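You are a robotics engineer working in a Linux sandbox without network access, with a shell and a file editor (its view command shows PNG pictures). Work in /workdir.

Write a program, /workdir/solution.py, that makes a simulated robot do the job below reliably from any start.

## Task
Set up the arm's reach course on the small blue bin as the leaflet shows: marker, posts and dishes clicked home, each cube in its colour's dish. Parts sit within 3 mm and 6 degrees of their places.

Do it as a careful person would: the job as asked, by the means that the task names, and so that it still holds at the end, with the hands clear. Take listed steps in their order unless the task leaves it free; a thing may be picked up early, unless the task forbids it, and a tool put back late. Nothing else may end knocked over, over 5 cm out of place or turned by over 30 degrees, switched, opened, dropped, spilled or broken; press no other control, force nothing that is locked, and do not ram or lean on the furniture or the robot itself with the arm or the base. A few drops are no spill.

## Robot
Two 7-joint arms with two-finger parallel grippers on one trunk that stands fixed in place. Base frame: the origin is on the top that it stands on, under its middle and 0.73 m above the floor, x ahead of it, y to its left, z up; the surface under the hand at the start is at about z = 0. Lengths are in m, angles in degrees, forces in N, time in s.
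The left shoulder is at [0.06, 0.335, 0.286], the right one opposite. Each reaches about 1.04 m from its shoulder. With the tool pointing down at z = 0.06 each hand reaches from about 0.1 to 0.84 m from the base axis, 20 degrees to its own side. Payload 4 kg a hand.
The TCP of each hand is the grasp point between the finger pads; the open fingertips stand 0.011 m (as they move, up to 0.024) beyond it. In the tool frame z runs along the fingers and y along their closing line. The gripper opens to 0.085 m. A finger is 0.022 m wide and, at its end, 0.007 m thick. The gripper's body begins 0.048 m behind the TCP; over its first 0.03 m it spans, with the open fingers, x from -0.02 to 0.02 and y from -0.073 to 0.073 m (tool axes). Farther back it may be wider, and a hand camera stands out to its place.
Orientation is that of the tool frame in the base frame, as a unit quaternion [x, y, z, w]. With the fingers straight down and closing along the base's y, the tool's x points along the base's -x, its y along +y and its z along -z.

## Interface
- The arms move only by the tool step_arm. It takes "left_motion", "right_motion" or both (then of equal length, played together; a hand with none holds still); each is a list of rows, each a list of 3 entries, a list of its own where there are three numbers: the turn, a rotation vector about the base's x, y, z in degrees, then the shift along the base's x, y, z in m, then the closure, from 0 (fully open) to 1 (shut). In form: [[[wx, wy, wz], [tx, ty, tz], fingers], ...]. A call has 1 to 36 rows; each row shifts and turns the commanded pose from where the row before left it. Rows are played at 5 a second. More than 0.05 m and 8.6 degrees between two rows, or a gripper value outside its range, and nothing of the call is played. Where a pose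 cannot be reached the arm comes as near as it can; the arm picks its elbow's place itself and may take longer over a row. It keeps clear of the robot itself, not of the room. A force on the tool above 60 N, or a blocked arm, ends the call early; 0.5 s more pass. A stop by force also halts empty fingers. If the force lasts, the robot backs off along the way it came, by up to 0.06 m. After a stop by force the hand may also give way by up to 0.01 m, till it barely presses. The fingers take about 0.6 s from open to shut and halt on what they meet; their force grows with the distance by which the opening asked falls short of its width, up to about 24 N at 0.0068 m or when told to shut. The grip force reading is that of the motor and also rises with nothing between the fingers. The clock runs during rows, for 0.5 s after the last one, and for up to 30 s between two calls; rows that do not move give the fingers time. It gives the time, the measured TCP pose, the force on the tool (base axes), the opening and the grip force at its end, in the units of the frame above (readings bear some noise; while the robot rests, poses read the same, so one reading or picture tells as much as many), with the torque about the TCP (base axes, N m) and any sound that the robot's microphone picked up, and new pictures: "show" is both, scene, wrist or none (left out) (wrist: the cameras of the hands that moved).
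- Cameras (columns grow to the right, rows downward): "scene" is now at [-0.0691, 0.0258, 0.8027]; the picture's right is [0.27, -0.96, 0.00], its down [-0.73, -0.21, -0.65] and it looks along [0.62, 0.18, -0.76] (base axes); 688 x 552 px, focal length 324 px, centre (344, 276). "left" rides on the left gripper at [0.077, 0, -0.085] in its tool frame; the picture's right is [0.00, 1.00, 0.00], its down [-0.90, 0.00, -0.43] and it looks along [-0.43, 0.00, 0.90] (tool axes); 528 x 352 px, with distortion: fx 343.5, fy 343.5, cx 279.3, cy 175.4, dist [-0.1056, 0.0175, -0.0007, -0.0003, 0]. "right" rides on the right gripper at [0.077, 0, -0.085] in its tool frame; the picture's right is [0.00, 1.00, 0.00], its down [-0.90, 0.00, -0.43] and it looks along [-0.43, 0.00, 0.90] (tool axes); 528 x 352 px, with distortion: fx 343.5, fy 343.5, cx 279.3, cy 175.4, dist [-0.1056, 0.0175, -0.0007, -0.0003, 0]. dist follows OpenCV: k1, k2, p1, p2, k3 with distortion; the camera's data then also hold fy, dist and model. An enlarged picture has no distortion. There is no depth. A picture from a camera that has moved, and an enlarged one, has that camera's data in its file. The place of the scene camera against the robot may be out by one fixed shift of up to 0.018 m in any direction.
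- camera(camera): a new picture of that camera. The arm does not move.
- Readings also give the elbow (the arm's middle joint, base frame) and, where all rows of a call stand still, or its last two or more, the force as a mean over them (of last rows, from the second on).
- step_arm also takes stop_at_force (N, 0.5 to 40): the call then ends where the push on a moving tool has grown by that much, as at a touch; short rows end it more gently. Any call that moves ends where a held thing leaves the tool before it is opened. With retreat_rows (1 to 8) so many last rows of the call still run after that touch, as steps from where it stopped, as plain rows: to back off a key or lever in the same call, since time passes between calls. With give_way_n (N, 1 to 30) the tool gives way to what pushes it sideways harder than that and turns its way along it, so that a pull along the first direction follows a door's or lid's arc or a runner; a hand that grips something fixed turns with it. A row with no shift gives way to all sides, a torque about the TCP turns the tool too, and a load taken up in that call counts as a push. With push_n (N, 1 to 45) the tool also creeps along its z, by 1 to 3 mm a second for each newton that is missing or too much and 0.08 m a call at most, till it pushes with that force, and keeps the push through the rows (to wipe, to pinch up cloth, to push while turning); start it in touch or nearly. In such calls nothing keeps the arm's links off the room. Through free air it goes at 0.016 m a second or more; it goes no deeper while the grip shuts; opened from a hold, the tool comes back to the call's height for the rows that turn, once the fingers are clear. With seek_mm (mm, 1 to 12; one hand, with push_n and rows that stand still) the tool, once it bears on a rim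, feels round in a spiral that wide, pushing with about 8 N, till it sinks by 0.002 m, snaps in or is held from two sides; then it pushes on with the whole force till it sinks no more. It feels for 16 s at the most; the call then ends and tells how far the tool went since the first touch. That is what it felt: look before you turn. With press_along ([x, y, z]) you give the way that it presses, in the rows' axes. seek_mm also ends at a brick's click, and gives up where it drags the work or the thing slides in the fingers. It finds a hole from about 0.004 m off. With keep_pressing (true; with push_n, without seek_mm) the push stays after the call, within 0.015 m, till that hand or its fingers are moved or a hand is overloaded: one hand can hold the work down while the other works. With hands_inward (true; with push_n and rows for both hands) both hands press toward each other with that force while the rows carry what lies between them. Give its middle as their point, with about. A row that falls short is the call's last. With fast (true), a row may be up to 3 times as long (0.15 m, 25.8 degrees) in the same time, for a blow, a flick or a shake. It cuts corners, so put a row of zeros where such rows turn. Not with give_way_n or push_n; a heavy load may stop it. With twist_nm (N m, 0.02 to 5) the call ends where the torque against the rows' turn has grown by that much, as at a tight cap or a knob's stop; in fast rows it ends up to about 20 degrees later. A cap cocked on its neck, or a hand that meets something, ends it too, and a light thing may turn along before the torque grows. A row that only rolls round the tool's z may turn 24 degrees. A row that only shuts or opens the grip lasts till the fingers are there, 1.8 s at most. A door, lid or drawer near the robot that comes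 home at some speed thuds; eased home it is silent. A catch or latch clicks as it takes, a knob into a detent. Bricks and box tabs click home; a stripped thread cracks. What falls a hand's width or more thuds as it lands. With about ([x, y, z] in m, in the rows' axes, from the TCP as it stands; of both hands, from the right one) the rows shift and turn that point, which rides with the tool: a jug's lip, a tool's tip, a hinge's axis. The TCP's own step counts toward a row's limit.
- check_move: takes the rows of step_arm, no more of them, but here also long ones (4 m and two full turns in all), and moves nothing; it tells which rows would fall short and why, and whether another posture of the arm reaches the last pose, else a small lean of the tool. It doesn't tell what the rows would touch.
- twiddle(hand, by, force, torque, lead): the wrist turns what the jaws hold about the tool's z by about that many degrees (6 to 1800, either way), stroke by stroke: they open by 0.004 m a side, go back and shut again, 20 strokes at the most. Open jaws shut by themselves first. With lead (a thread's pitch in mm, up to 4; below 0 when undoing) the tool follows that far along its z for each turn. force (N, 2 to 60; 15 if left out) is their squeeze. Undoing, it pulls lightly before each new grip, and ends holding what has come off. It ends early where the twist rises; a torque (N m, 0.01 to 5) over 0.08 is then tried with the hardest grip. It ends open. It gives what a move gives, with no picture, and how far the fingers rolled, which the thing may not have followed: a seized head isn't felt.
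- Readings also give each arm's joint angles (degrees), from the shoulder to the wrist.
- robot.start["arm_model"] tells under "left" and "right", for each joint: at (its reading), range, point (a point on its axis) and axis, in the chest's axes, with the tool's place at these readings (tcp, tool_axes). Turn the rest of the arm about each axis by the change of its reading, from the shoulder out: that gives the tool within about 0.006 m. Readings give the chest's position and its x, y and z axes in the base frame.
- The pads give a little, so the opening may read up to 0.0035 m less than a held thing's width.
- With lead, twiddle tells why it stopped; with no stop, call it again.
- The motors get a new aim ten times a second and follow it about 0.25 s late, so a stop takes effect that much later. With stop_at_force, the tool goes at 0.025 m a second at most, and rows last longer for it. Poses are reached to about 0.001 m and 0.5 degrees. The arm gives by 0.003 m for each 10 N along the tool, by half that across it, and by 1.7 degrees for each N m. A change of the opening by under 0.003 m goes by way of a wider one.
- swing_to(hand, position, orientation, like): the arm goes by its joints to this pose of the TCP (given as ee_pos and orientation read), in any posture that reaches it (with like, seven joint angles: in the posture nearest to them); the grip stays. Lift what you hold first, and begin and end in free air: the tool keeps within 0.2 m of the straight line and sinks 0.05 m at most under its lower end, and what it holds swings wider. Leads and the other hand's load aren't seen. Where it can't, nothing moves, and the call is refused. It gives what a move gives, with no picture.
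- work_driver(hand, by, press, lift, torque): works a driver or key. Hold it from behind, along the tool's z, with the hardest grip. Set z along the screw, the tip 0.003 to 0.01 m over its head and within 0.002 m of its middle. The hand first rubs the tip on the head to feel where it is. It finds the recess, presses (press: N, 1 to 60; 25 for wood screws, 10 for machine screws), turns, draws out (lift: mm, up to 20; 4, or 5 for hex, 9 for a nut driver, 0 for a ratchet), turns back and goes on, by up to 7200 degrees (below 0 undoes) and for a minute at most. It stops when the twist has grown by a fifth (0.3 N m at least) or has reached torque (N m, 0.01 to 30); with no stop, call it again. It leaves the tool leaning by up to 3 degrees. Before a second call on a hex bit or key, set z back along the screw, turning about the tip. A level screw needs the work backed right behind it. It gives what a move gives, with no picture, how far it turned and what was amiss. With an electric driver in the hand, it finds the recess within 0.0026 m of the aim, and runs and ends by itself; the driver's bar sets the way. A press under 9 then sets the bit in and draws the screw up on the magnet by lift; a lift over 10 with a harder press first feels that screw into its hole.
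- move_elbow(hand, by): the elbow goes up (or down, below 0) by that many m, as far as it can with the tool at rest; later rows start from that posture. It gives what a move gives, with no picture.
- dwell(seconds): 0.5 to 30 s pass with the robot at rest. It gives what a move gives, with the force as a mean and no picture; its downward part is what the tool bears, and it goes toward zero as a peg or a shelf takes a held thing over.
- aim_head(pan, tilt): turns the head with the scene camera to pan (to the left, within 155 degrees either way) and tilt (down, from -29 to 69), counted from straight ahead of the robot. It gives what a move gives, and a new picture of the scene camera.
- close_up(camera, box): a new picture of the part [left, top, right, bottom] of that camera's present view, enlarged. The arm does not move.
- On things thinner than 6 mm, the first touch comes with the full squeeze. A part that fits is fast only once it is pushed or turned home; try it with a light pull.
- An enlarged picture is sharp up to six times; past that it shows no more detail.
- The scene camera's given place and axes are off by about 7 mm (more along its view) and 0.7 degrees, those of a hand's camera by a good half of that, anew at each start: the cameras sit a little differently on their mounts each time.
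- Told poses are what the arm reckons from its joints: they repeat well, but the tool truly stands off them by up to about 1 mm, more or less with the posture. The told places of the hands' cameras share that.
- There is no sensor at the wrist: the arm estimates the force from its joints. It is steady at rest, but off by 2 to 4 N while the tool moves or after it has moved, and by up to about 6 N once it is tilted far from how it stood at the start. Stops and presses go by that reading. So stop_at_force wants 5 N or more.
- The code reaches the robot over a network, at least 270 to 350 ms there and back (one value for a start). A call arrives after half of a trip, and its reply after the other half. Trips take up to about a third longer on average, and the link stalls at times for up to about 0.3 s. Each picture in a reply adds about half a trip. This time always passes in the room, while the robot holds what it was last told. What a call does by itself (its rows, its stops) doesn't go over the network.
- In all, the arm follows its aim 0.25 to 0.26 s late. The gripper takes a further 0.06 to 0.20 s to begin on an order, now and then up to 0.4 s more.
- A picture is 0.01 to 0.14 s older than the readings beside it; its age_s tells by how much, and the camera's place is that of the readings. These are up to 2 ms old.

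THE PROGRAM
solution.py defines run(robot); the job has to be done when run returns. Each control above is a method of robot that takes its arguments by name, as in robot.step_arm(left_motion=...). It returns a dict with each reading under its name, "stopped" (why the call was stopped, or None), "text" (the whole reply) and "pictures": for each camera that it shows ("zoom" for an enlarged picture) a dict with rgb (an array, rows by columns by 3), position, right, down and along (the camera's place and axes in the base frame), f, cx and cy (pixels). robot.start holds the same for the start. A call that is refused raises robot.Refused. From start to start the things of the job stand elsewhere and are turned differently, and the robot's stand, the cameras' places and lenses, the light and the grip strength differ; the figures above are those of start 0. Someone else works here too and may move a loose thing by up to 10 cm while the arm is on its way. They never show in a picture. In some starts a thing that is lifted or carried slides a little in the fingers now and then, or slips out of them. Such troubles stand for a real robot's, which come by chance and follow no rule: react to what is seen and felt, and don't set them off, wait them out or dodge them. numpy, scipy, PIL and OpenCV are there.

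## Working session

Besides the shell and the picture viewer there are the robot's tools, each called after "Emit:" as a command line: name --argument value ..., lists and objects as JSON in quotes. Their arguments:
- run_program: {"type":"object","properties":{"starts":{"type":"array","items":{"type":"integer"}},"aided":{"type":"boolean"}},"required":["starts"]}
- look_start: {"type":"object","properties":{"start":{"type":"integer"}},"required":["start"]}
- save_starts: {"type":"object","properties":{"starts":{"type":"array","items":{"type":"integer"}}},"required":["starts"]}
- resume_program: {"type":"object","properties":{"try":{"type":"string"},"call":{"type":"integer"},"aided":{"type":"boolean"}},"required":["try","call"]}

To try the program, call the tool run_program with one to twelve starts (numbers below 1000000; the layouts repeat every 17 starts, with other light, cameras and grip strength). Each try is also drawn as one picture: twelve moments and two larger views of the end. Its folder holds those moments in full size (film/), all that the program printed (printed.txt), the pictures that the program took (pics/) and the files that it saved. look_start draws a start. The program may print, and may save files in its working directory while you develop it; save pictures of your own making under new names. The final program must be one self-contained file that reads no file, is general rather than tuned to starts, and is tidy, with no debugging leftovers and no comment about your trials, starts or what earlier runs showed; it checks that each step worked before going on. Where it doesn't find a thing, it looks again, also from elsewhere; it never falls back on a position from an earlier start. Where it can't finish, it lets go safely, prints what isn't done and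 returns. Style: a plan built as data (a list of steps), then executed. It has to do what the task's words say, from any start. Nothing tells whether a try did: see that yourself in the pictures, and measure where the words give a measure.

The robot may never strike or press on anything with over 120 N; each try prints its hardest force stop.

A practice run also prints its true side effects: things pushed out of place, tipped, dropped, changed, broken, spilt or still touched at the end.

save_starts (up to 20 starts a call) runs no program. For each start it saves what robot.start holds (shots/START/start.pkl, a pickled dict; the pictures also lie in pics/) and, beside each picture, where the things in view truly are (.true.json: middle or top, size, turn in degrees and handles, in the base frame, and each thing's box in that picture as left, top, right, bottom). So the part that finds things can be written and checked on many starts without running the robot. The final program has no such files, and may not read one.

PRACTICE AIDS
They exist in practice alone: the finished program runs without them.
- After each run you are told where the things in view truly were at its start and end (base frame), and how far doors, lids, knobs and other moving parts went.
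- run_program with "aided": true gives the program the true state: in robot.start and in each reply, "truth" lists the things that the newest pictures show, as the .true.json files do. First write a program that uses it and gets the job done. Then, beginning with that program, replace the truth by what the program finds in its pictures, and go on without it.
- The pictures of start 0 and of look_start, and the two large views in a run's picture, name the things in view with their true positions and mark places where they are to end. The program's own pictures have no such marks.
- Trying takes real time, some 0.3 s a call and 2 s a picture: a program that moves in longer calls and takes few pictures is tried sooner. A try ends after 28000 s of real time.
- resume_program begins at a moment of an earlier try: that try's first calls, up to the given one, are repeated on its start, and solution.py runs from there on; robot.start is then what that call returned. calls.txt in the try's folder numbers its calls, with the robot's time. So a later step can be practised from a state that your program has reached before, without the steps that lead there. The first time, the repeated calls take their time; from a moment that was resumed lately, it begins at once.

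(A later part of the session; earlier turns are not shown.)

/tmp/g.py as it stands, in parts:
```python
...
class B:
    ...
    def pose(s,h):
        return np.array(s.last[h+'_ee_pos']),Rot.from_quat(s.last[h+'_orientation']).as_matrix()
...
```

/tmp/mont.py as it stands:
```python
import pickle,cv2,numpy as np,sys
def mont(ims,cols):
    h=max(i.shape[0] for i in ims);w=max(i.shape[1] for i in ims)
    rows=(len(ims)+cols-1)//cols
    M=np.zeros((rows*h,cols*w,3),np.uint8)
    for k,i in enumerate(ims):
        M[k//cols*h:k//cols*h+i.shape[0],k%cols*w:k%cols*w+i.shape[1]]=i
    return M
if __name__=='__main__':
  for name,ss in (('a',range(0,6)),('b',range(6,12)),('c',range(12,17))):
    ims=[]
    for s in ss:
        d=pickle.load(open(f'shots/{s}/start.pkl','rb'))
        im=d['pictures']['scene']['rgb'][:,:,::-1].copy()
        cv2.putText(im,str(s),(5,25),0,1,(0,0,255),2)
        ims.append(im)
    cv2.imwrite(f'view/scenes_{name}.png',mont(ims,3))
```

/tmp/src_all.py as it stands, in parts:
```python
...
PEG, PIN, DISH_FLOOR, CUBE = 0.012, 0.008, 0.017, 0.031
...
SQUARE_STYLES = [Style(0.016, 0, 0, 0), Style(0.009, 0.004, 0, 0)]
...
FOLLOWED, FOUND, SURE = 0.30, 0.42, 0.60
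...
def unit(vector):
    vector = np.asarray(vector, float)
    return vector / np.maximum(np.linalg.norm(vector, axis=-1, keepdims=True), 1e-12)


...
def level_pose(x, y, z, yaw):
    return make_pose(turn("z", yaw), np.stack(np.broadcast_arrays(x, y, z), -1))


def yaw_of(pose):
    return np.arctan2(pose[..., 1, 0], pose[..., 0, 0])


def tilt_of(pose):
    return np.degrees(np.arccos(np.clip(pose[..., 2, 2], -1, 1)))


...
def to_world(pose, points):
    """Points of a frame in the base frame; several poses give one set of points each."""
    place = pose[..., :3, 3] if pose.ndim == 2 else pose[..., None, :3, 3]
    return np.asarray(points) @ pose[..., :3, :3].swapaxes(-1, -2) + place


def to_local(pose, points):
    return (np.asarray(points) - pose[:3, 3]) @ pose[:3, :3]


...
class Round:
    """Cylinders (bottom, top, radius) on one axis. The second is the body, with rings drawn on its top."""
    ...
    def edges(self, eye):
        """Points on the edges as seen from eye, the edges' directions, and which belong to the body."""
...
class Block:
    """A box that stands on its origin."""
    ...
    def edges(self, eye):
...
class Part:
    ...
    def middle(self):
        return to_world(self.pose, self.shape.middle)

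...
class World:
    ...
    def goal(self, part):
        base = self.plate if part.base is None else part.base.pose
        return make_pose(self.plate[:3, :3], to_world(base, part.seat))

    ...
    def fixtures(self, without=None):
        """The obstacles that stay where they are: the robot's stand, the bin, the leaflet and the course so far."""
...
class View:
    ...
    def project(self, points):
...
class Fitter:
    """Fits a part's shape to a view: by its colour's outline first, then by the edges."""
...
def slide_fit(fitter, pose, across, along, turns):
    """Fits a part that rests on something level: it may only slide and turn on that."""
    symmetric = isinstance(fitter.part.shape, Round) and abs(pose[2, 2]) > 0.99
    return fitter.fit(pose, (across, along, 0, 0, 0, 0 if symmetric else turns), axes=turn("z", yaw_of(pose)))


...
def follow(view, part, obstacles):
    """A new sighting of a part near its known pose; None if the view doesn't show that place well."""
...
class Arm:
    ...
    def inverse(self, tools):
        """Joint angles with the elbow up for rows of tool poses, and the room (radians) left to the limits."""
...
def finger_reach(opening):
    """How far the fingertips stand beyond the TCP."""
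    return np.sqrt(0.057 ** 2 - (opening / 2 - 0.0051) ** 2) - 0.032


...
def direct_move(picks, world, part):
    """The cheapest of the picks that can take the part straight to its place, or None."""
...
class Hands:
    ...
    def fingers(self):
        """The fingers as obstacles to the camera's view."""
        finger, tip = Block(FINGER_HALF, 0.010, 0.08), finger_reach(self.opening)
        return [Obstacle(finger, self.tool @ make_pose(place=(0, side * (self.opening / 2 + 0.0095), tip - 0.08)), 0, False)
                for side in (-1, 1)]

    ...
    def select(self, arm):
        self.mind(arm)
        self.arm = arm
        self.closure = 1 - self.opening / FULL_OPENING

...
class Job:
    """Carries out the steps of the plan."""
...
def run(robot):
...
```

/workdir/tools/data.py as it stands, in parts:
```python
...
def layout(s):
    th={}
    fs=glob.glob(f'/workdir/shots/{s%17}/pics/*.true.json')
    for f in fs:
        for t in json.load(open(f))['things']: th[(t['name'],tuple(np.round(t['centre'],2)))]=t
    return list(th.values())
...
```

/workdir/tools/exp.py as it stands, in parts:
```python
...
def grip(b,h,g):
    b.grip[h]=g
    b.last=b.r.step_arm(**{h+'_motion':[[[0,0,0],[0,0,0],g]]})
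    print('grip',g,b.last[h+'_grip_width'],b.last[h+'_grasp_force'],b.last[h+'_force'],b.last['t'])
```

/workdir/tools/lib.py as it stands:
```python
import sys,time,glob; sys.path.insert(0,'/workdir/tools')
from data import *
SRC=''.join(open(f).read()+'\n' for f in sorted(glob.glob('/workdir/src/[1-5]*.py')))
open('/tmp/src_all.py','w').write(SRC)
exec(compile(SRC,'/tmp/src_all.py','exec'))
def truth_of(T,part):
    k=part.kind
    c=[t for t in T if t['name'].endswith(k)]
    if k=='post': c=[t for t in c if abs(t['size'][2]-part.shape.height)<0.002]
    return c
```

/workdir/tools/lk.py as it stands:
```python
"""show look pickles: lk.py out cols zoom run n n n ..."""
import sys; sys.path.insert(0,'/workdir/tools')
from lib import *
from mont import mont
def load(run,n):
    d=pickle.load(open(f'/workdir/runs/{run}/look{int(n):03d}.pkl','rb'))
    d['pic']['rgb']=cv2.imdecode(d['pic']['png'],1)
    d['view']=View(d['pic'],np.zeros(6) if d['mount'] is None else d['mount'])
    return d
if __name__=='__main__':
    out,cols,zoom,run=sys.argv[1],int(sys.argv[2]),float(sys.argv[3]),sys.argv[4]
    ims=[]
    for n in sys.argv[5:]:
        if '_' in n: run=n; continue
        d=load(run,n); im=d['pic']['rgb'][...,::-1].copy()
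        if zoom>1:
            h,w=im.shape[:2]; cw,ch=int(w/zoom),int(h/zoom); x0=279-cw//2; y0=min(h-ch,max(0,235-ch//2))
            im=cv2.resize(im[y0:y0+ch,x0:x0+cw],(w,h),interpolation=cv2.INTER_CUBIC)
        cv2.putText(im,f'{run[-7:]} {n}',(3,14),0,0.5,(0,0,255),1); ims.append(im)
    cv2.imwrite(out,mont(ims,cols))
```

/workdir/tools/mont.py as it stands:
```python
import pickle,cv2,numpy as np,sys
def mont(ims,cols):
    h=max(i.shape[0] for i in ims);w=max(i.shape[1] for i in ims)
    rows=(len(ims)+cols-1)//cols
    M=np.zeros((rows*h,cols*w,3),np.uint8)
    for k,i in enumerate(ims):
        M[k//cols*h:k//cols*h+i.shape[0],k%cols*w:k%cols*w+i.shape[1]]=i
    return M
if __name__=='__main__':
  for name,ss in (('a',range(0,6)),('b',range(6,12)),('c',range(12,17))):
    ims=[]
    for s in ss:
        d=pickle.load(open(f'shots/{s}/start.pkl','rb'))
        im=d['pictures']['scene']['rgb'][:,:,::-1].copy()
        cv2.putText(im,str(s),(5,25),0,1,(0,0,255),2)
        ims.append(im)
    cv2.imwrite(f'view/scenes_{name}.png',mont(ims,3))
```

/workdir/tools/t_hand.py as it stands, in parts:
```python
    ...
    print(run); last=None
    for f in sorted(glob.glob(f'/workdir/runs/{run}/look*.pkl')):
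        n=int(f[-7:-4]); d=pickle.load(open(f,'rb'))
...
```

```bash
cd /workdir && cat > tools/t6.py <<'EOF'
import sys; sys.path.insert(0,'/workdir/tools')
from lk import *
fs=sorted(glob.glob('runs/009_start6/look*.pkl'))
for f in fs[-16:]:
    d=pickle.load(open(f,'rb'))
    p=d['parts']['pink post']; h=d['parts']['post holder']
    t=[t for t in d['truth'] if t['name'].endswith('post') and t['size'][2]>0.09]
    print(f[-7:-4], d['held'], p[0][:3,3].round(3), round(float(tilt_of(p[0])),1), round(float(p[1]),2), [(x['centre'],x['tilt']) for x in t], h[0][:2,3].round(3), np.degrees(yaw_of(h[0])).round(1))
print([t for t in layout(6) if 'holder' in t['name']])
EOF
OMP_NUM_THREADS=1 python3 tools/t6.py; cat tools/t_why.py | head -50; python3 tools/lk.py view/a.png 3 1 009_start6 22 23 27 28 33 34
```

```text
022 None [0.451 0.085 0.006] 0.0 0.99 [([0.452, 0.085, 0.052], 0)] [0.45  0.084] 42.8
023 None [0.451 0.085 0.006] 0.0 0.99 [([0.452, 0.085, 0.052], 0)] [0.45  0.084] 42.8
024 yellow post [0.451 0.085 0.006] 0.0 0.99 [([0.452, 0.085, 0.052], 0)] [0.45  0.084] 42.8
025 yellow post [0.451 0.085 0.006] 0.0 0.99 [([0.452, 0.085, 0.052], 0)] [0.45  0.084] 42.8
026 None [0.451 0.085 0.006] 0.0 0.99 [([0.452, 0.085, 0.052], 0)] [0.45  0.084] 42.8
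027 None [0.451 0.085 0.006] 0.0 0.99 [([0.452, 0.085, 0.052], 0)] [0.45  0.084] 42.8
028 None [0.451 0.085 0.006] 0.0 0.99 [([0.452, 0.085, 0.052], 0)] [0.451 0.084] 42.8
029 green post [0.451 0.085 0.006] 0.0 0.99 [([0.451, 0.086, 0.052], 0)] [0.451 0.084] 42.9
030 green post [0.451 0.085 0.006] 0.0 0.99 [([0.451, 0.086, 0.052], 0)] [0.451 0.084] 42.9
031 None [0.451 0.085 0.006] 0.0 0.99 [([0.451, 0.086, 0.052], 0)] [0.451 0.084] 42.9
032 None [0.451 0.085 0.006] 0.0 0.99 [([0.451, 0.086, 0.052], 0)] [0.451 0.084] 42.9
033 None [0.451 0.086 0.006] 0.0 0.99 [([0.451, 0.086, 0.052], 0)] [0.451 0.086] 42.6
034 None [0.451 0.087 0.006] 0.0 0.99 [([0.451, 0.086, 0.052], 0)] [0.451 0.087] 42.6
035 orange post [0.451 0.087 0.006] 0.0 0.99 [([0.451, 0.086, 0.052], 0)] [0.451 0.087] 42.6
036 orange post [0.451 0.087 0.006] 0.0 0.99 [([0.451, 0.086, 0.052], 0)] [0.451 0.087] 42.6
037 None [0.451 0.087 0.006] 0.0 0.99 [([0.451, 0.086, 0.052], 0)] [0.451 0.087] 42.6
[{'name': 'post holder', 'centre': [0.452, 0.085, 0.009], 'size': [0.048, 0.28, 0.018], 'yaw': 42.0, 'tilt': 0, 'foot_top_z': [0.0, 0.018], 'box': [-7, -5, 45, 99]}]
import sys; sys.path.insert(0,'/workdir/tools')
from lib import *
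class R: Refused=KeyError
def setup(s,upto=None):
    d=pickle.load(open(f'/workdir/shots/{s}/start.pkl','rb')); r=R(); r.start=d
    J=Job(r); W=J.world; H=J.hands; A=layout(s); W.stay_high=False
    g=lambda n:[t for t in A if n in t['name']]
    pl=g('peg plate')[0]; W.plate=level_pose(*pl['centre'][:2],PLATE_TOP,np.radians(pl['yaw']))
    if g('leaflet'): t=g('leaflet')[0]; W.leaflet=level_pose(*t['centre'][:2],0,np.radians(t['yaw']))@make_pose(place=(0,-0.0965,0))
    elif s==3: W.leaflet=level_pose(-0.11,0.10,0,np.radians(90))
    else: W.leaflet=W.plate@make_pose(place=(0,0.30,-PLATE_TOP))
    if g('holder'): t=g('holder')[0]; W.holder.pose=level_pose(*t['centre'][:2],0,np.radians(t['yaw']))
    pool={k:g('target '+k) for k in('dish','cube')}
    for p in W.parts.values():
        c=(pool[p.kind] and [pool[p.kind].pop()]) if p.kind in pool else truth_of(A,p)
        if not c: continue
        t=c[0]; Rm=turn('z',np.radians(t['yaw']))@turn('y',np.radians(t['tilt']))
        p.pose=make_pose(Rm,np.array(t['centre'])-Rm@[0,0,p.shape.height/2]); p.score=1; W.table_spots.append(p.middle)
    for a in H.arms: H.state={**H.state,a.side+'_joint angles':np.degrees(a.inverse(a.parking[None])[0][0])}
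    H.arm.mount=np.zeros(6); H.select(H.arm)
    for p in W.parts.values():
        if p.name==upto: break
        if upto: p.pose=W.goal(p); p.home=True
    return J,bool(g('leaflet'))
if __name__=='__main__':
  ims=[]
  for s,n in [(3,'yellow cube'),(3,'orange cube'),(8,'orange dish'),(10,'start marker'),(13,'green cube'),(14,'orange cube'),(16,'start marker'),(16,'pink cube'),(1,'start marker')]:
    J,k=setup(s,n); W=J.world; p=W.parts[n]
    x,y=np.meshgrid(np.arange(-.2,.2,.001),np.arange(.2,-.2,-.001)); im=np.zeros(x.shape+(3,),np.uint8)
    for z in np.arange(0.005,0.3,0.01):
        pts=np.stack([x+p.middle[0],y+p.middle[1],0*x+z],-1)[::2,::2]
        m=cv2.resize(np.uint8(gap(W.obstacles()[1:],pts)<0),None,fx=2,fy=2,interpolation=0)>0
        im[m[:len(im),:len(im)]]=(90+z*550,120,255-z*800)
    picks=J.picks(p,p.pose,SQUARE_STYLES)
    print(s,n,p.middle.round(3),'leaflet known',k,'picks',[(q.arm.side[0],round(np.degrees(np.arctan2(q.grip[0,2],-q.grip[2,2]))),round(q.cost,1)) for q in picks[:6]])
    cv2.putText(im,f'{s} {n}',(5,15),0,0.5,(255,255,255)); ims.append(im[:400,:400])
  ims.append(ims[0]*0)
  cv2.imwrite('view/a.png',np.vstack([np.hstack(ims[:5]),np.hstack(ims[5:10])]))
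```

View /workdir/view/a.png

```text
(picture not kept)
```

```bash
cd /workdir && cat >> tools/lk.py <<'EOF'
class _R: Refused=KeyError
def restore(run,n):
    d=load(run,n); s=int(run.split('start')[1])%17
    r=_R(); r.start=pickle.load(open(f'/workdir/shots/{s}/start.pkl','rb'))
    J=Job(r); W=J.world; H=J.hands; W.stay_high=False; W.plate=d['plate']; W.leaflet=d['leaflet']
    for q in (W.holder,*W.parts.values()):
        q.pose,q.score,q.home=d['parts'][q.name]
        if q.pose is not None and q.score>SURE: W.table_spots.append(q.middle)
    for a in H.arms: H.state={**H.state,a.side+'_joint angles':np.degrees(a.inverse((d['tool'] if a.side==d['side'] else a.parking)[None])[0][0])}
    a=[a for a in H.arms if a.side==d['side']][0]; a.mount=d['mount']
    H.state.update({a.side+'_ee_pos':d['tool'][:3,3],a.side+'_orientation':Rotation.from_matrix(d['tool'][:3,:3]).as_quat(),a.side+'_grip_width':d['opening']})
    H.select(a)
    if d['held']: H.held,H.grip=W.parts[d['held']],d['grip']
    return J,d
EOF
cat > tools/t6.py <<'EOF'
import sys; sys.path.insert(0,'/workdir/tools')
from lk import *
J,d=restore('009_start6',37); W=J.world
o=W.parts['orange post']; o.pose=W.goal(o); o.home=True
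p=W.parts['pink post']
for q in W.parts.values(): print(q.name, None if q.pose is None else q.middle.round(3), round(float(q.score),2), q.home, None if q.pose is None else tilt_of(q.pose).round())
picks=J.picks(p,p.pose,SQUARE_STYLES)
print([(q.arm.side[0],round(np.degrees(np.arctan2(q.grip[0,2],-q.grip[2,2]))),round(q.cost,1)) for q in picks])
print(direct_move(picks,W,p))
EOF
OMP_NUM_THREADS=1 python3 tools/t6.py
```

```text
start marker [0.686 0.196 0.143] 0.82 True 1.0
yellow post [0.59  0.164 0.149] 0.91 True 3.0
green post [0.62  0.26  0.156] 0.95 True 1.0
orange post [0.525 0.228 0.163] 0.3 True 0.0
pink post [0.451 0.087 0.054] 0.99 False 0.0
yellow dish [0.63  0.431 0.019] 0.82 False 0.0
green dish [0.719 0.352 0.019] 0.93 False 0.0
orange dish [0.62  0.597 0.019] 0.0 False 0.0
pink dish [0.578 0.515 0.019] 0.0 False 0.0
yellow cube [0.728 0.422 0.016] 0.0 False 0.0
green cube [0.838 0.314 0.016] 0.96 False 0.0
orange cube None 0.0 False None
pink cube [0.463 0.089 0.034] 0.62 False 0.0
[]
None
```

```bash
cd /workdir && cat > tools/t_follow.py <<'EOF'
import sys; sys.path.insert(0,'/workdir/tools')
from lk import *
ims=[];tot=0
for run in sys.argv[1:]:
    for f in sorted(glob.glob(f'/workdir/runs/{run}/look*.pkl')):
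        n=int(f[-7:-4]); J,d=restore(run,n); W=J.world
        if d['held'] or d['mount'] is None: continue
        v=d['view']
        for p in W.parts.values():
            if p.home or p.pose is None or p.score==0: continue
            m=to_world(p.pose,[0,0,p.shape.height/2]); c=[t for t in truth_of(d['truth'] or [],p) if np.linalg.norm(m-t['centre'])<0.008]
            if not c: continue
            s=follow(v,p,W.fixtures(without=p)+J.hands.fingers())
            if s is None: continue
            tot+=1
            if s.score<0.35:
                px=v.project(p.middle); print(run,n,p.name,'%.2f'%s.score,'dist%.2f'%np.linalg.norm(p.middle-v.eye),px.round())
                im=cv2.copyMakeBorder(d['pic']['rgb'][...,::-1].copy(),60,60,60,60,0); x,y=np.clip(px,0,[527,351]).astype(int)
                im=cv2.resize(im[y:y+120,x:x+120],(240,240)); cv2.putText(im,f'{run[9:]} {n} {p.name}',(3,14),0,0.5,(0,0,255),1); ims.append(im)
print(tot,len(ims))
cv2.imwrite('view/a.png',mont(ims[:24],6))
EOF
OMP_NUM_THREADS=1 python3 tools/t_follow.py 009_start0 009_start2 009_start6 009_start12
```

```text
009_start0 10 yellow post 0.00 dist0.38 [ 77. 174.]
009_start0 13 yellow cube 0.35 dist0.36 [229. 249.]
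009_start0 15 yellow dish 0.00 dist0.64 [ 98. 337.]
009_start0 17 green post 0.00 dist0.49 [489. 332.]
009_start0 22 orange dish 0.20 dist0.46 [233. 286.]
009_start0 23 yellow cube 0.00 dist0.57 [174. 285.]
009_start0 34 pink dish 0.00 dist0.45 [120. 328.]
009_start0 37 orange dish 0.26 dist0.45 [ 9. 77.]
009_start0 42 pink dish 0.00 dist0.45 [120. 330.]
009_start0 45 pink post 0.00 dist0.39 [305. 237.]
009_start0 45 orange dish 0.19 dist0.45 [  7. 122.]
009_start0 47 orange dish 0.30 dist0.46 [  9. 155.]
009_start2 9 orange post 0.15 dist0.30 [463. 296.]
009_start2 13 yellow dish 0.00 dist0.43 [215. 247.]
009_start2 18 pink post 0.00 dist0.36 [344. 222.]
009_start2 23 yellow dish 0.26 dist0.40 [240. 187.]
009_start2 23 green cube 0.00 dist0.53 [338. 280.]
009_start2 28 orange dish 0.00 dist0.53 [279. 235.]
009_start2 28 green cube 0.00 dist0.56 [322. 243.]
009_start2 33 green cube 0.00 dist0.50 [319. 274.]
009_start2 59 orange cube 0.32 dist0.18 [206. 348.]
009_start6 9 yellow cube 0.00 dist0.58 [ 18. 332.]
009_start6 10 pink dish 0.00 dist0.44 [128. 297.]
009_start6 10 pink cube 0.00 dist0.39 [451. 302.]
009_start6 21 green post 0.00 dist0.45 [356. 297.]
009_start6 22 orange dish 0.00 dist0.59 [167. 287.]
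009_start6 23 pink dish 0.00 dist0.45 [147. 310.]
009_start6 27 orange post 0.14 dist0.31 [425. 305.]
009_start6 31 yellow dish 0.00 dist0.42 [232. 238.]
009_start12 10 yellow cube 0.00 dist0.50 [517. 162.]
009_start12 13 start marker 0.00 dist0.50 [ 98. 344.]
009_start12 16 orange post 0.00 dist0.41 [258. 223.]
009_start12 17 yellow dish 0.00 dist0.50 [444. 342.]
009_start12 17 green cube 0.00 dist0.44 [418. 267.]
009_start12 22 orange dish 0.24 dist0.54 [244. 343.]
009_start12 22 pink cube 0.00 dist0.59 [134. 344.]
009_start12 27 orange cube 0.24 dist0.55 [194. 319.]
009_start12 30 green post 0.00 dist0.29 [140. 200.]
009_start12 48 pink dish 0.00 dist0.41 [347. 262.]
009_start12 73 green cube 0.19 dist0.58 [ 57. 318.]
348 40
```

View /workdir/view/a.png

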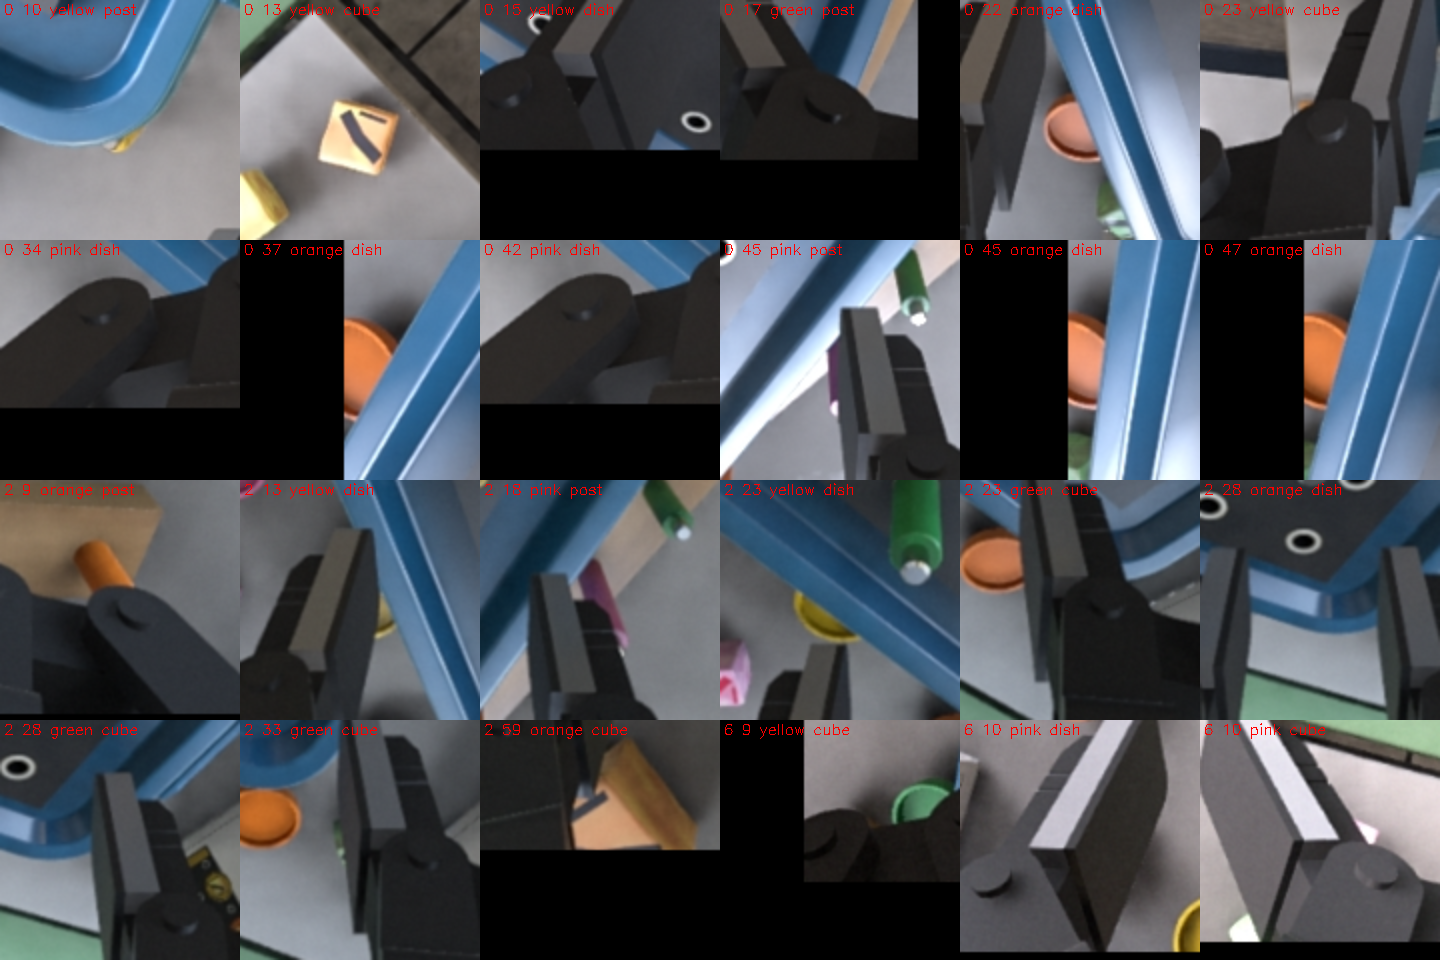

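```bash
cd /workdir && cat > tools/t_mask.py <<'EOF'
import sys; sys.path.insert(0,'/workdir/tools')
from lk import *
def boxes(opening):
    half, tip = opening/2, finger_reach(opening)
    pad=[(x, half+y, tip-back) for x in (-0.011,0.011) for y in (0,0.008) for back in (0,0.038)]
    knuckle=[(x, half+y, tip-back) for x in (-0.010,0.010) for y,back in ((0.007,0.012),(0.016,0.018),(0.021,0.040),(0.002,0.038),(0.0,0.06),(0.02,0.06))]
    link=[(x, y, z) for x in (-0.014,0.014) for y,z in ((half+0.010,tip-0.040),(half+0.028,tip-0.040),(0.075,-0.075),(0.01,-0.075),(half,tip-0.06))]
    return [np.array(b)*(1,s,1) for b in (pad,knuckle,link) for s in (1,-1)]
ims=[]
for run,n in [('009_start6',29),('009_start6',27),('009_start12',70),('009_start12',56),('009_start12',55),('009_start6',9),('009_start2',28),('009_start2',9),('009_start0',30)]:
    d=load(run,n); v=d['view']; im=np.uint8(np.clip((d['pic']['rgb'][...,::-1]/255.)**0.6*255,0,255)).copy()
    for b in boxes(d['opening']):
        cv2.polylines(im,[cv2.convexHull(np.int32(v.project(to_world(d['tool'],b)).round()))],True,(0,255,0),1)
    cv2.putText(im,'%.3f'%d['opening'],(3,190),0,0.5,(0,0,255),1)
    ims.append(im[170:])
cv2.imwrite('view/a.png',mont(ims,3))
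EOF
OMP_NUM_THREADS=1 python3 tools/t_mask.py
```

```text
(no output)
```

View /workdir/view/a.png

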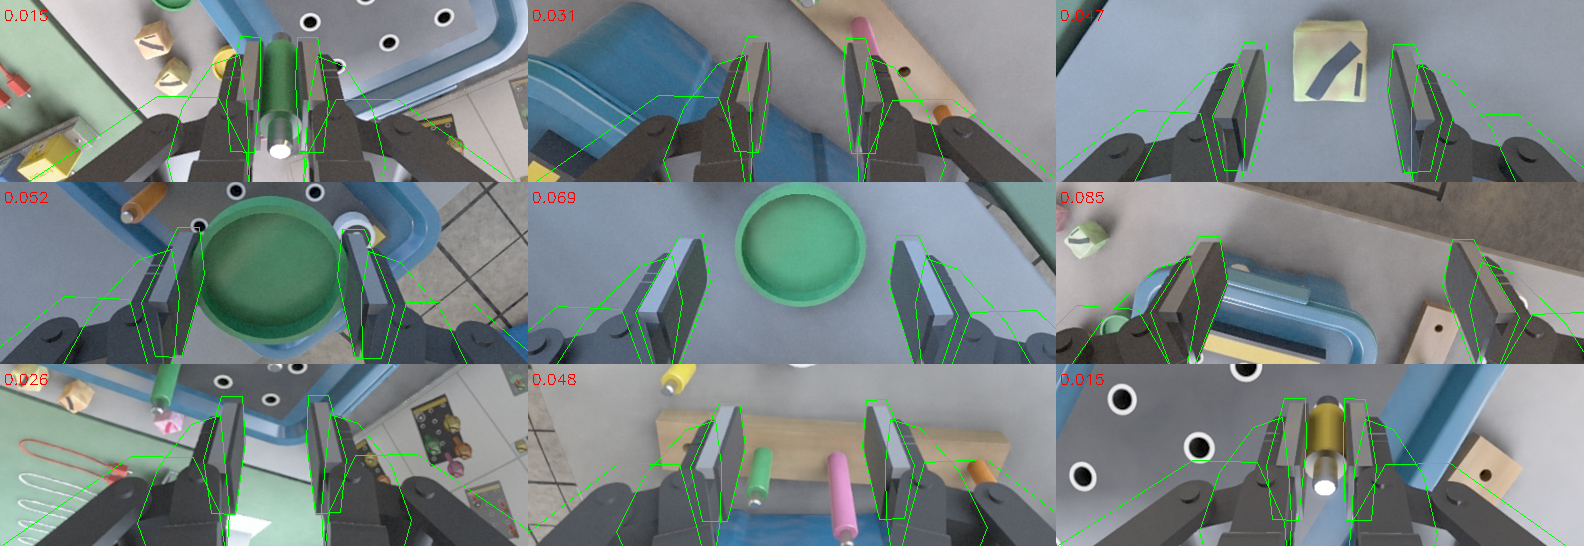

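```bash
cd /workdir && cat > tools/t_cube.py <<'EOF'
import sys; sys.path.insert(0,'/workdir/tools')
from lk import *
cases=[]
for run in ['009_start0','009_start2','009_start6','009_start12']:
    for f in sorted(glob.glob(f'/workdir/runs/{run}/look*.pkl')):
        n=int(f[-7:-4]); d=pickle.load(open(f,'rb'))
        if d['held'] or d['mount'] is None: continue
        J,d=restore(run,n); v=d['view']
        for p in J.world.parts.values():
            if p.home or p.pose is None or p.score<0.6: continue
            m=to_world(p.pose,[0,0,p.shape.height/2]); c=[t for t in truth_of(d['truth'] or [],p) if np.linalg.norm(m-t['centre'])<0.008]
            l=to_local(d['tool'],m)
            if c and abs(l[0])<0.025 and abs(l[1])<0.01 and l[2]<0.13 and m[2]<0.06: cases.append((run,n,p,c[0],d,J))
for run in ['009_start0','009_start2','009_start6','009_start12']:
    E=[]
    for r,n,p,t,d,J in cases:
        if r==run and p.kind!='cube':
            s=slide_fit(Fitter(d['view'],p,p.middle,J.hands.fingers()),p.pose,.004,.004,6)
            E.append((to_world(s.pose,[0,0,p.shape.height/2])-t['centre'])@d['tool'][:3,:3]*1000)
    print(run,'others',len(E),np.mean(E,0).round(2),np.std(E,0).round(2))
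for a,h in [(.0155,.031),(.015,.031),(.015,.030),(.0145,.030),(.015,.032),(.0145,.031),(.0155,.032)]:
    out={}
    for r,n,p,t,d,J in cases:
        if p.kind!='cube' or (r=='009_start12' and n>90): continue
        p.shape=Block(a,a,h); st=level_pose(*p.pose[:2,3],0,yaw_of(p.pose))
        s=slide_fit(Fitter(d['view'],p,p.middle,J.hands.fingers()),st,.004,.004,6)
        ax=unit(d['tool'][:3,0]*(1,1,0)); e=(s.pose[:3,3]-t['centre'])*1000
        out.setdefault(r,[]).append((e@ax,e@d['tool'][:3,1],s.score))
    for r,o in out.items(): print(a,h,r,np.round(np.array(o)[:,0],1),'y',np.round(np.array(o)[:,1].mean(),1),'score',np.array(o)[:,2].mean().round(3))
EOF
OMP_NUM_THREADS=1 python3 tools/t_cube.py; python3 tools/lk.py view/a.png 4 3 009_start12 70 75 81 88 009_start2 59 64 69 74
```

```text
009_start0 others 6 [ 0.97  1.26 -0.34] [0.82 0.26 0.49]
009_start2 others 18 [-0.31 -0.19 -0.01] [0.61 0.65 0.13]
009_start6 others 8 [ 0.7   0.85 -0.15] [0.6  0.44 0.38]
009_start12 others 18 [ 0.15 -0.27  0.04] [0.56 0.37 0.13]
0.0155 0.031 009_start2 [-1.4 -0.9 -0.5 -1.6 -0.1 -0.7 -0.6 -1.5] y -0.7 score 0.827
0.0155 0.031 009_start12 [ 0.  -0.9 -1.7 -1.8  0.3 -0.3 -0.7 -0.5] y -0.5 score 0.814
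0.015 0.031 009_start2 [-1.1 -1.1 -0.3 -0.7  0.2 -0.2 -0.1 -0.5] y -0.8 score 0.947
0.015 0.031 009_start12 [ 0.2  0.1 -1.1 -1.2  0.9  0.3 -0.1  0.1] y -0.4 score 0.953
0.015 0.03 009_start2 [-0.9 -1.1 -0.6 -1.1  0.1 -0.2 -0.4 -0.8] y -0.8 score 0.964
0.015 0.03 009_start12 [ 0.2 -0.1 -1.3 -1.5  0.7  0.5 -0.4 -0.5] y -0.3 score 0.953
0.0145 0.03 009_start2 [-0.3 -0.4 -0.5 -0.9  0.5  0.3  0.4 -0.5] y -0.8 score 0.874
0.0145 0.03 009_start12 [ 0.9  0.4 -1.1 -1.3  1.2  0.5  0.  -0.1] y -0.2 score 0.88
0.015 0.032 009_start2 [-1.2 -1.   0.1 -0.2  0.3 -0.1 -0.  -0.2] y -0.8 score 0.937
0.015 0.032 009_start12 [ 0.3  0.1 -0.9 -0.9  1.2  0.4  0.2  0.8] y -0.3 score 0.929
0.0145 0.031 009_start2 [-0.3 -0.3 -0.1 -0.7  0.5  0.3  0.2 -0.3] y -0.9 score 0.899
0.0145 0.031 009_start12 [ 0.9  0.5 -0.8 -1.   1.2  0.9  0.2 -0.2] y -0.3 score 0.895
0.0155 0.032 009_start2 [-1.5 -0.7 -0.7 -1.8 -0.  -0.5 -0.5 -1.5] y -0.6 score 0.795
0.0155 0.032 009_start12 [ 0.  -0.8  0.4 -1.8  0.2 -0.1 -0.4  0.1] y -0.4 score 0.74
```

View /workdir/view/a.png

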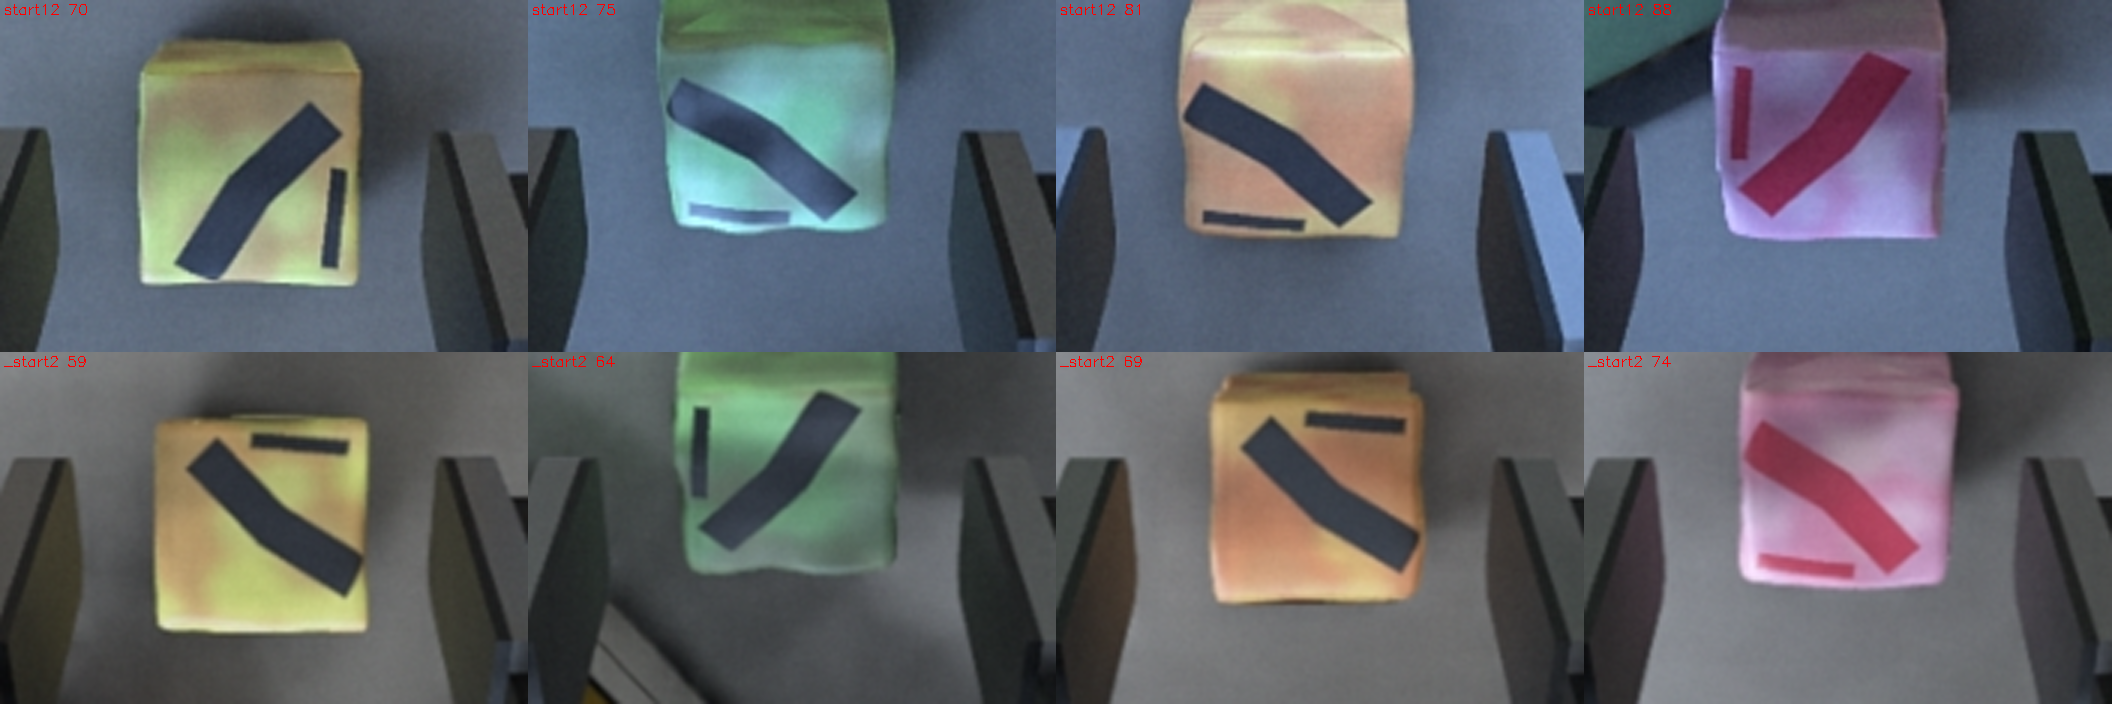

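```bash
cd /workdir && cat > tools/t_pin.py <<'EOF'
import sys; sys.path.insert(0,'/workdir/tools')
from lk import *
ims=[]
for run,n,name in [('009_start6',23,'yellow post'),('009_start6',22,'orange post'),('009_start6',33,'pink post'),('009_start6',28,'green post'),('009_start2',9,'green post'),('009_start2',25,'orange post')]:
    J,d=restore(run,n); p=J.world.parts[name]; v=d['view']; H=p.shape.height; out=[]
    for pin in (0.007,0.008,0.009,0.010,0.011):
        p.shape=Round((0,PEG,.005),(PEG,H-pin,.0075),(H-pin,H,.004))
        s=slide_fit(Fitter(v,p,p.middle,[]),p.pose,.002,.002,6); out.append(round(float(s.score),3))
        if pin==0.008: keep=s.pose,p.shape
    print(run,n,name,out)
    c=v.project(to_world(keep[0],[0,0,H-0.008])).astype(int); im=cv2.resize(cv2.copyMakeBorder(d['pic']['rgb'][...,::-1].copy(),40,40,40,40,0)[c[1]:c[1]+80,c[0]:c[0]+80],None,fx=4,fy=4,interpolation=cv2.INTER_CUBIC)
    for q in v.project(to_world(keep[0],keep[1].edges(to_local(keep[0],v.eye))[0])): cv2.circle(im,tuple(((q-c+40+.5)*4).astype(int)),1,(255,255,0),-1)
    ims.append(im)
cv2.imwrite('view/a.png',mont(ims,6))
EOF
OMP_NUM_THREADS=1 python3 tools/t_pin.py; grep -h "heard" runs/009*/log.txt | grep -v "heard None" | grep -v push_n | cut -c1-200
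```

```text
009_start6 23 yellow post [0.78, 0.754, 0.825, 0.89, 0.856]
009_start6 22 orange post [0.767, 0.833, 0.911, 0.921, 0.815]
009_start6 33 pink post [0.761, 0.844, 0.899, 0.807, 0.793]
009_start6 28 green post [0.686, 0.778, 0.793, 0.8, 0.78]
009_start2 9 green post [0.724, 0.763, 0.773, 0.825, 0.774]
009_start2 25 orange post [0.771, 0.762, 0.82, 0.819, 0.791]
```

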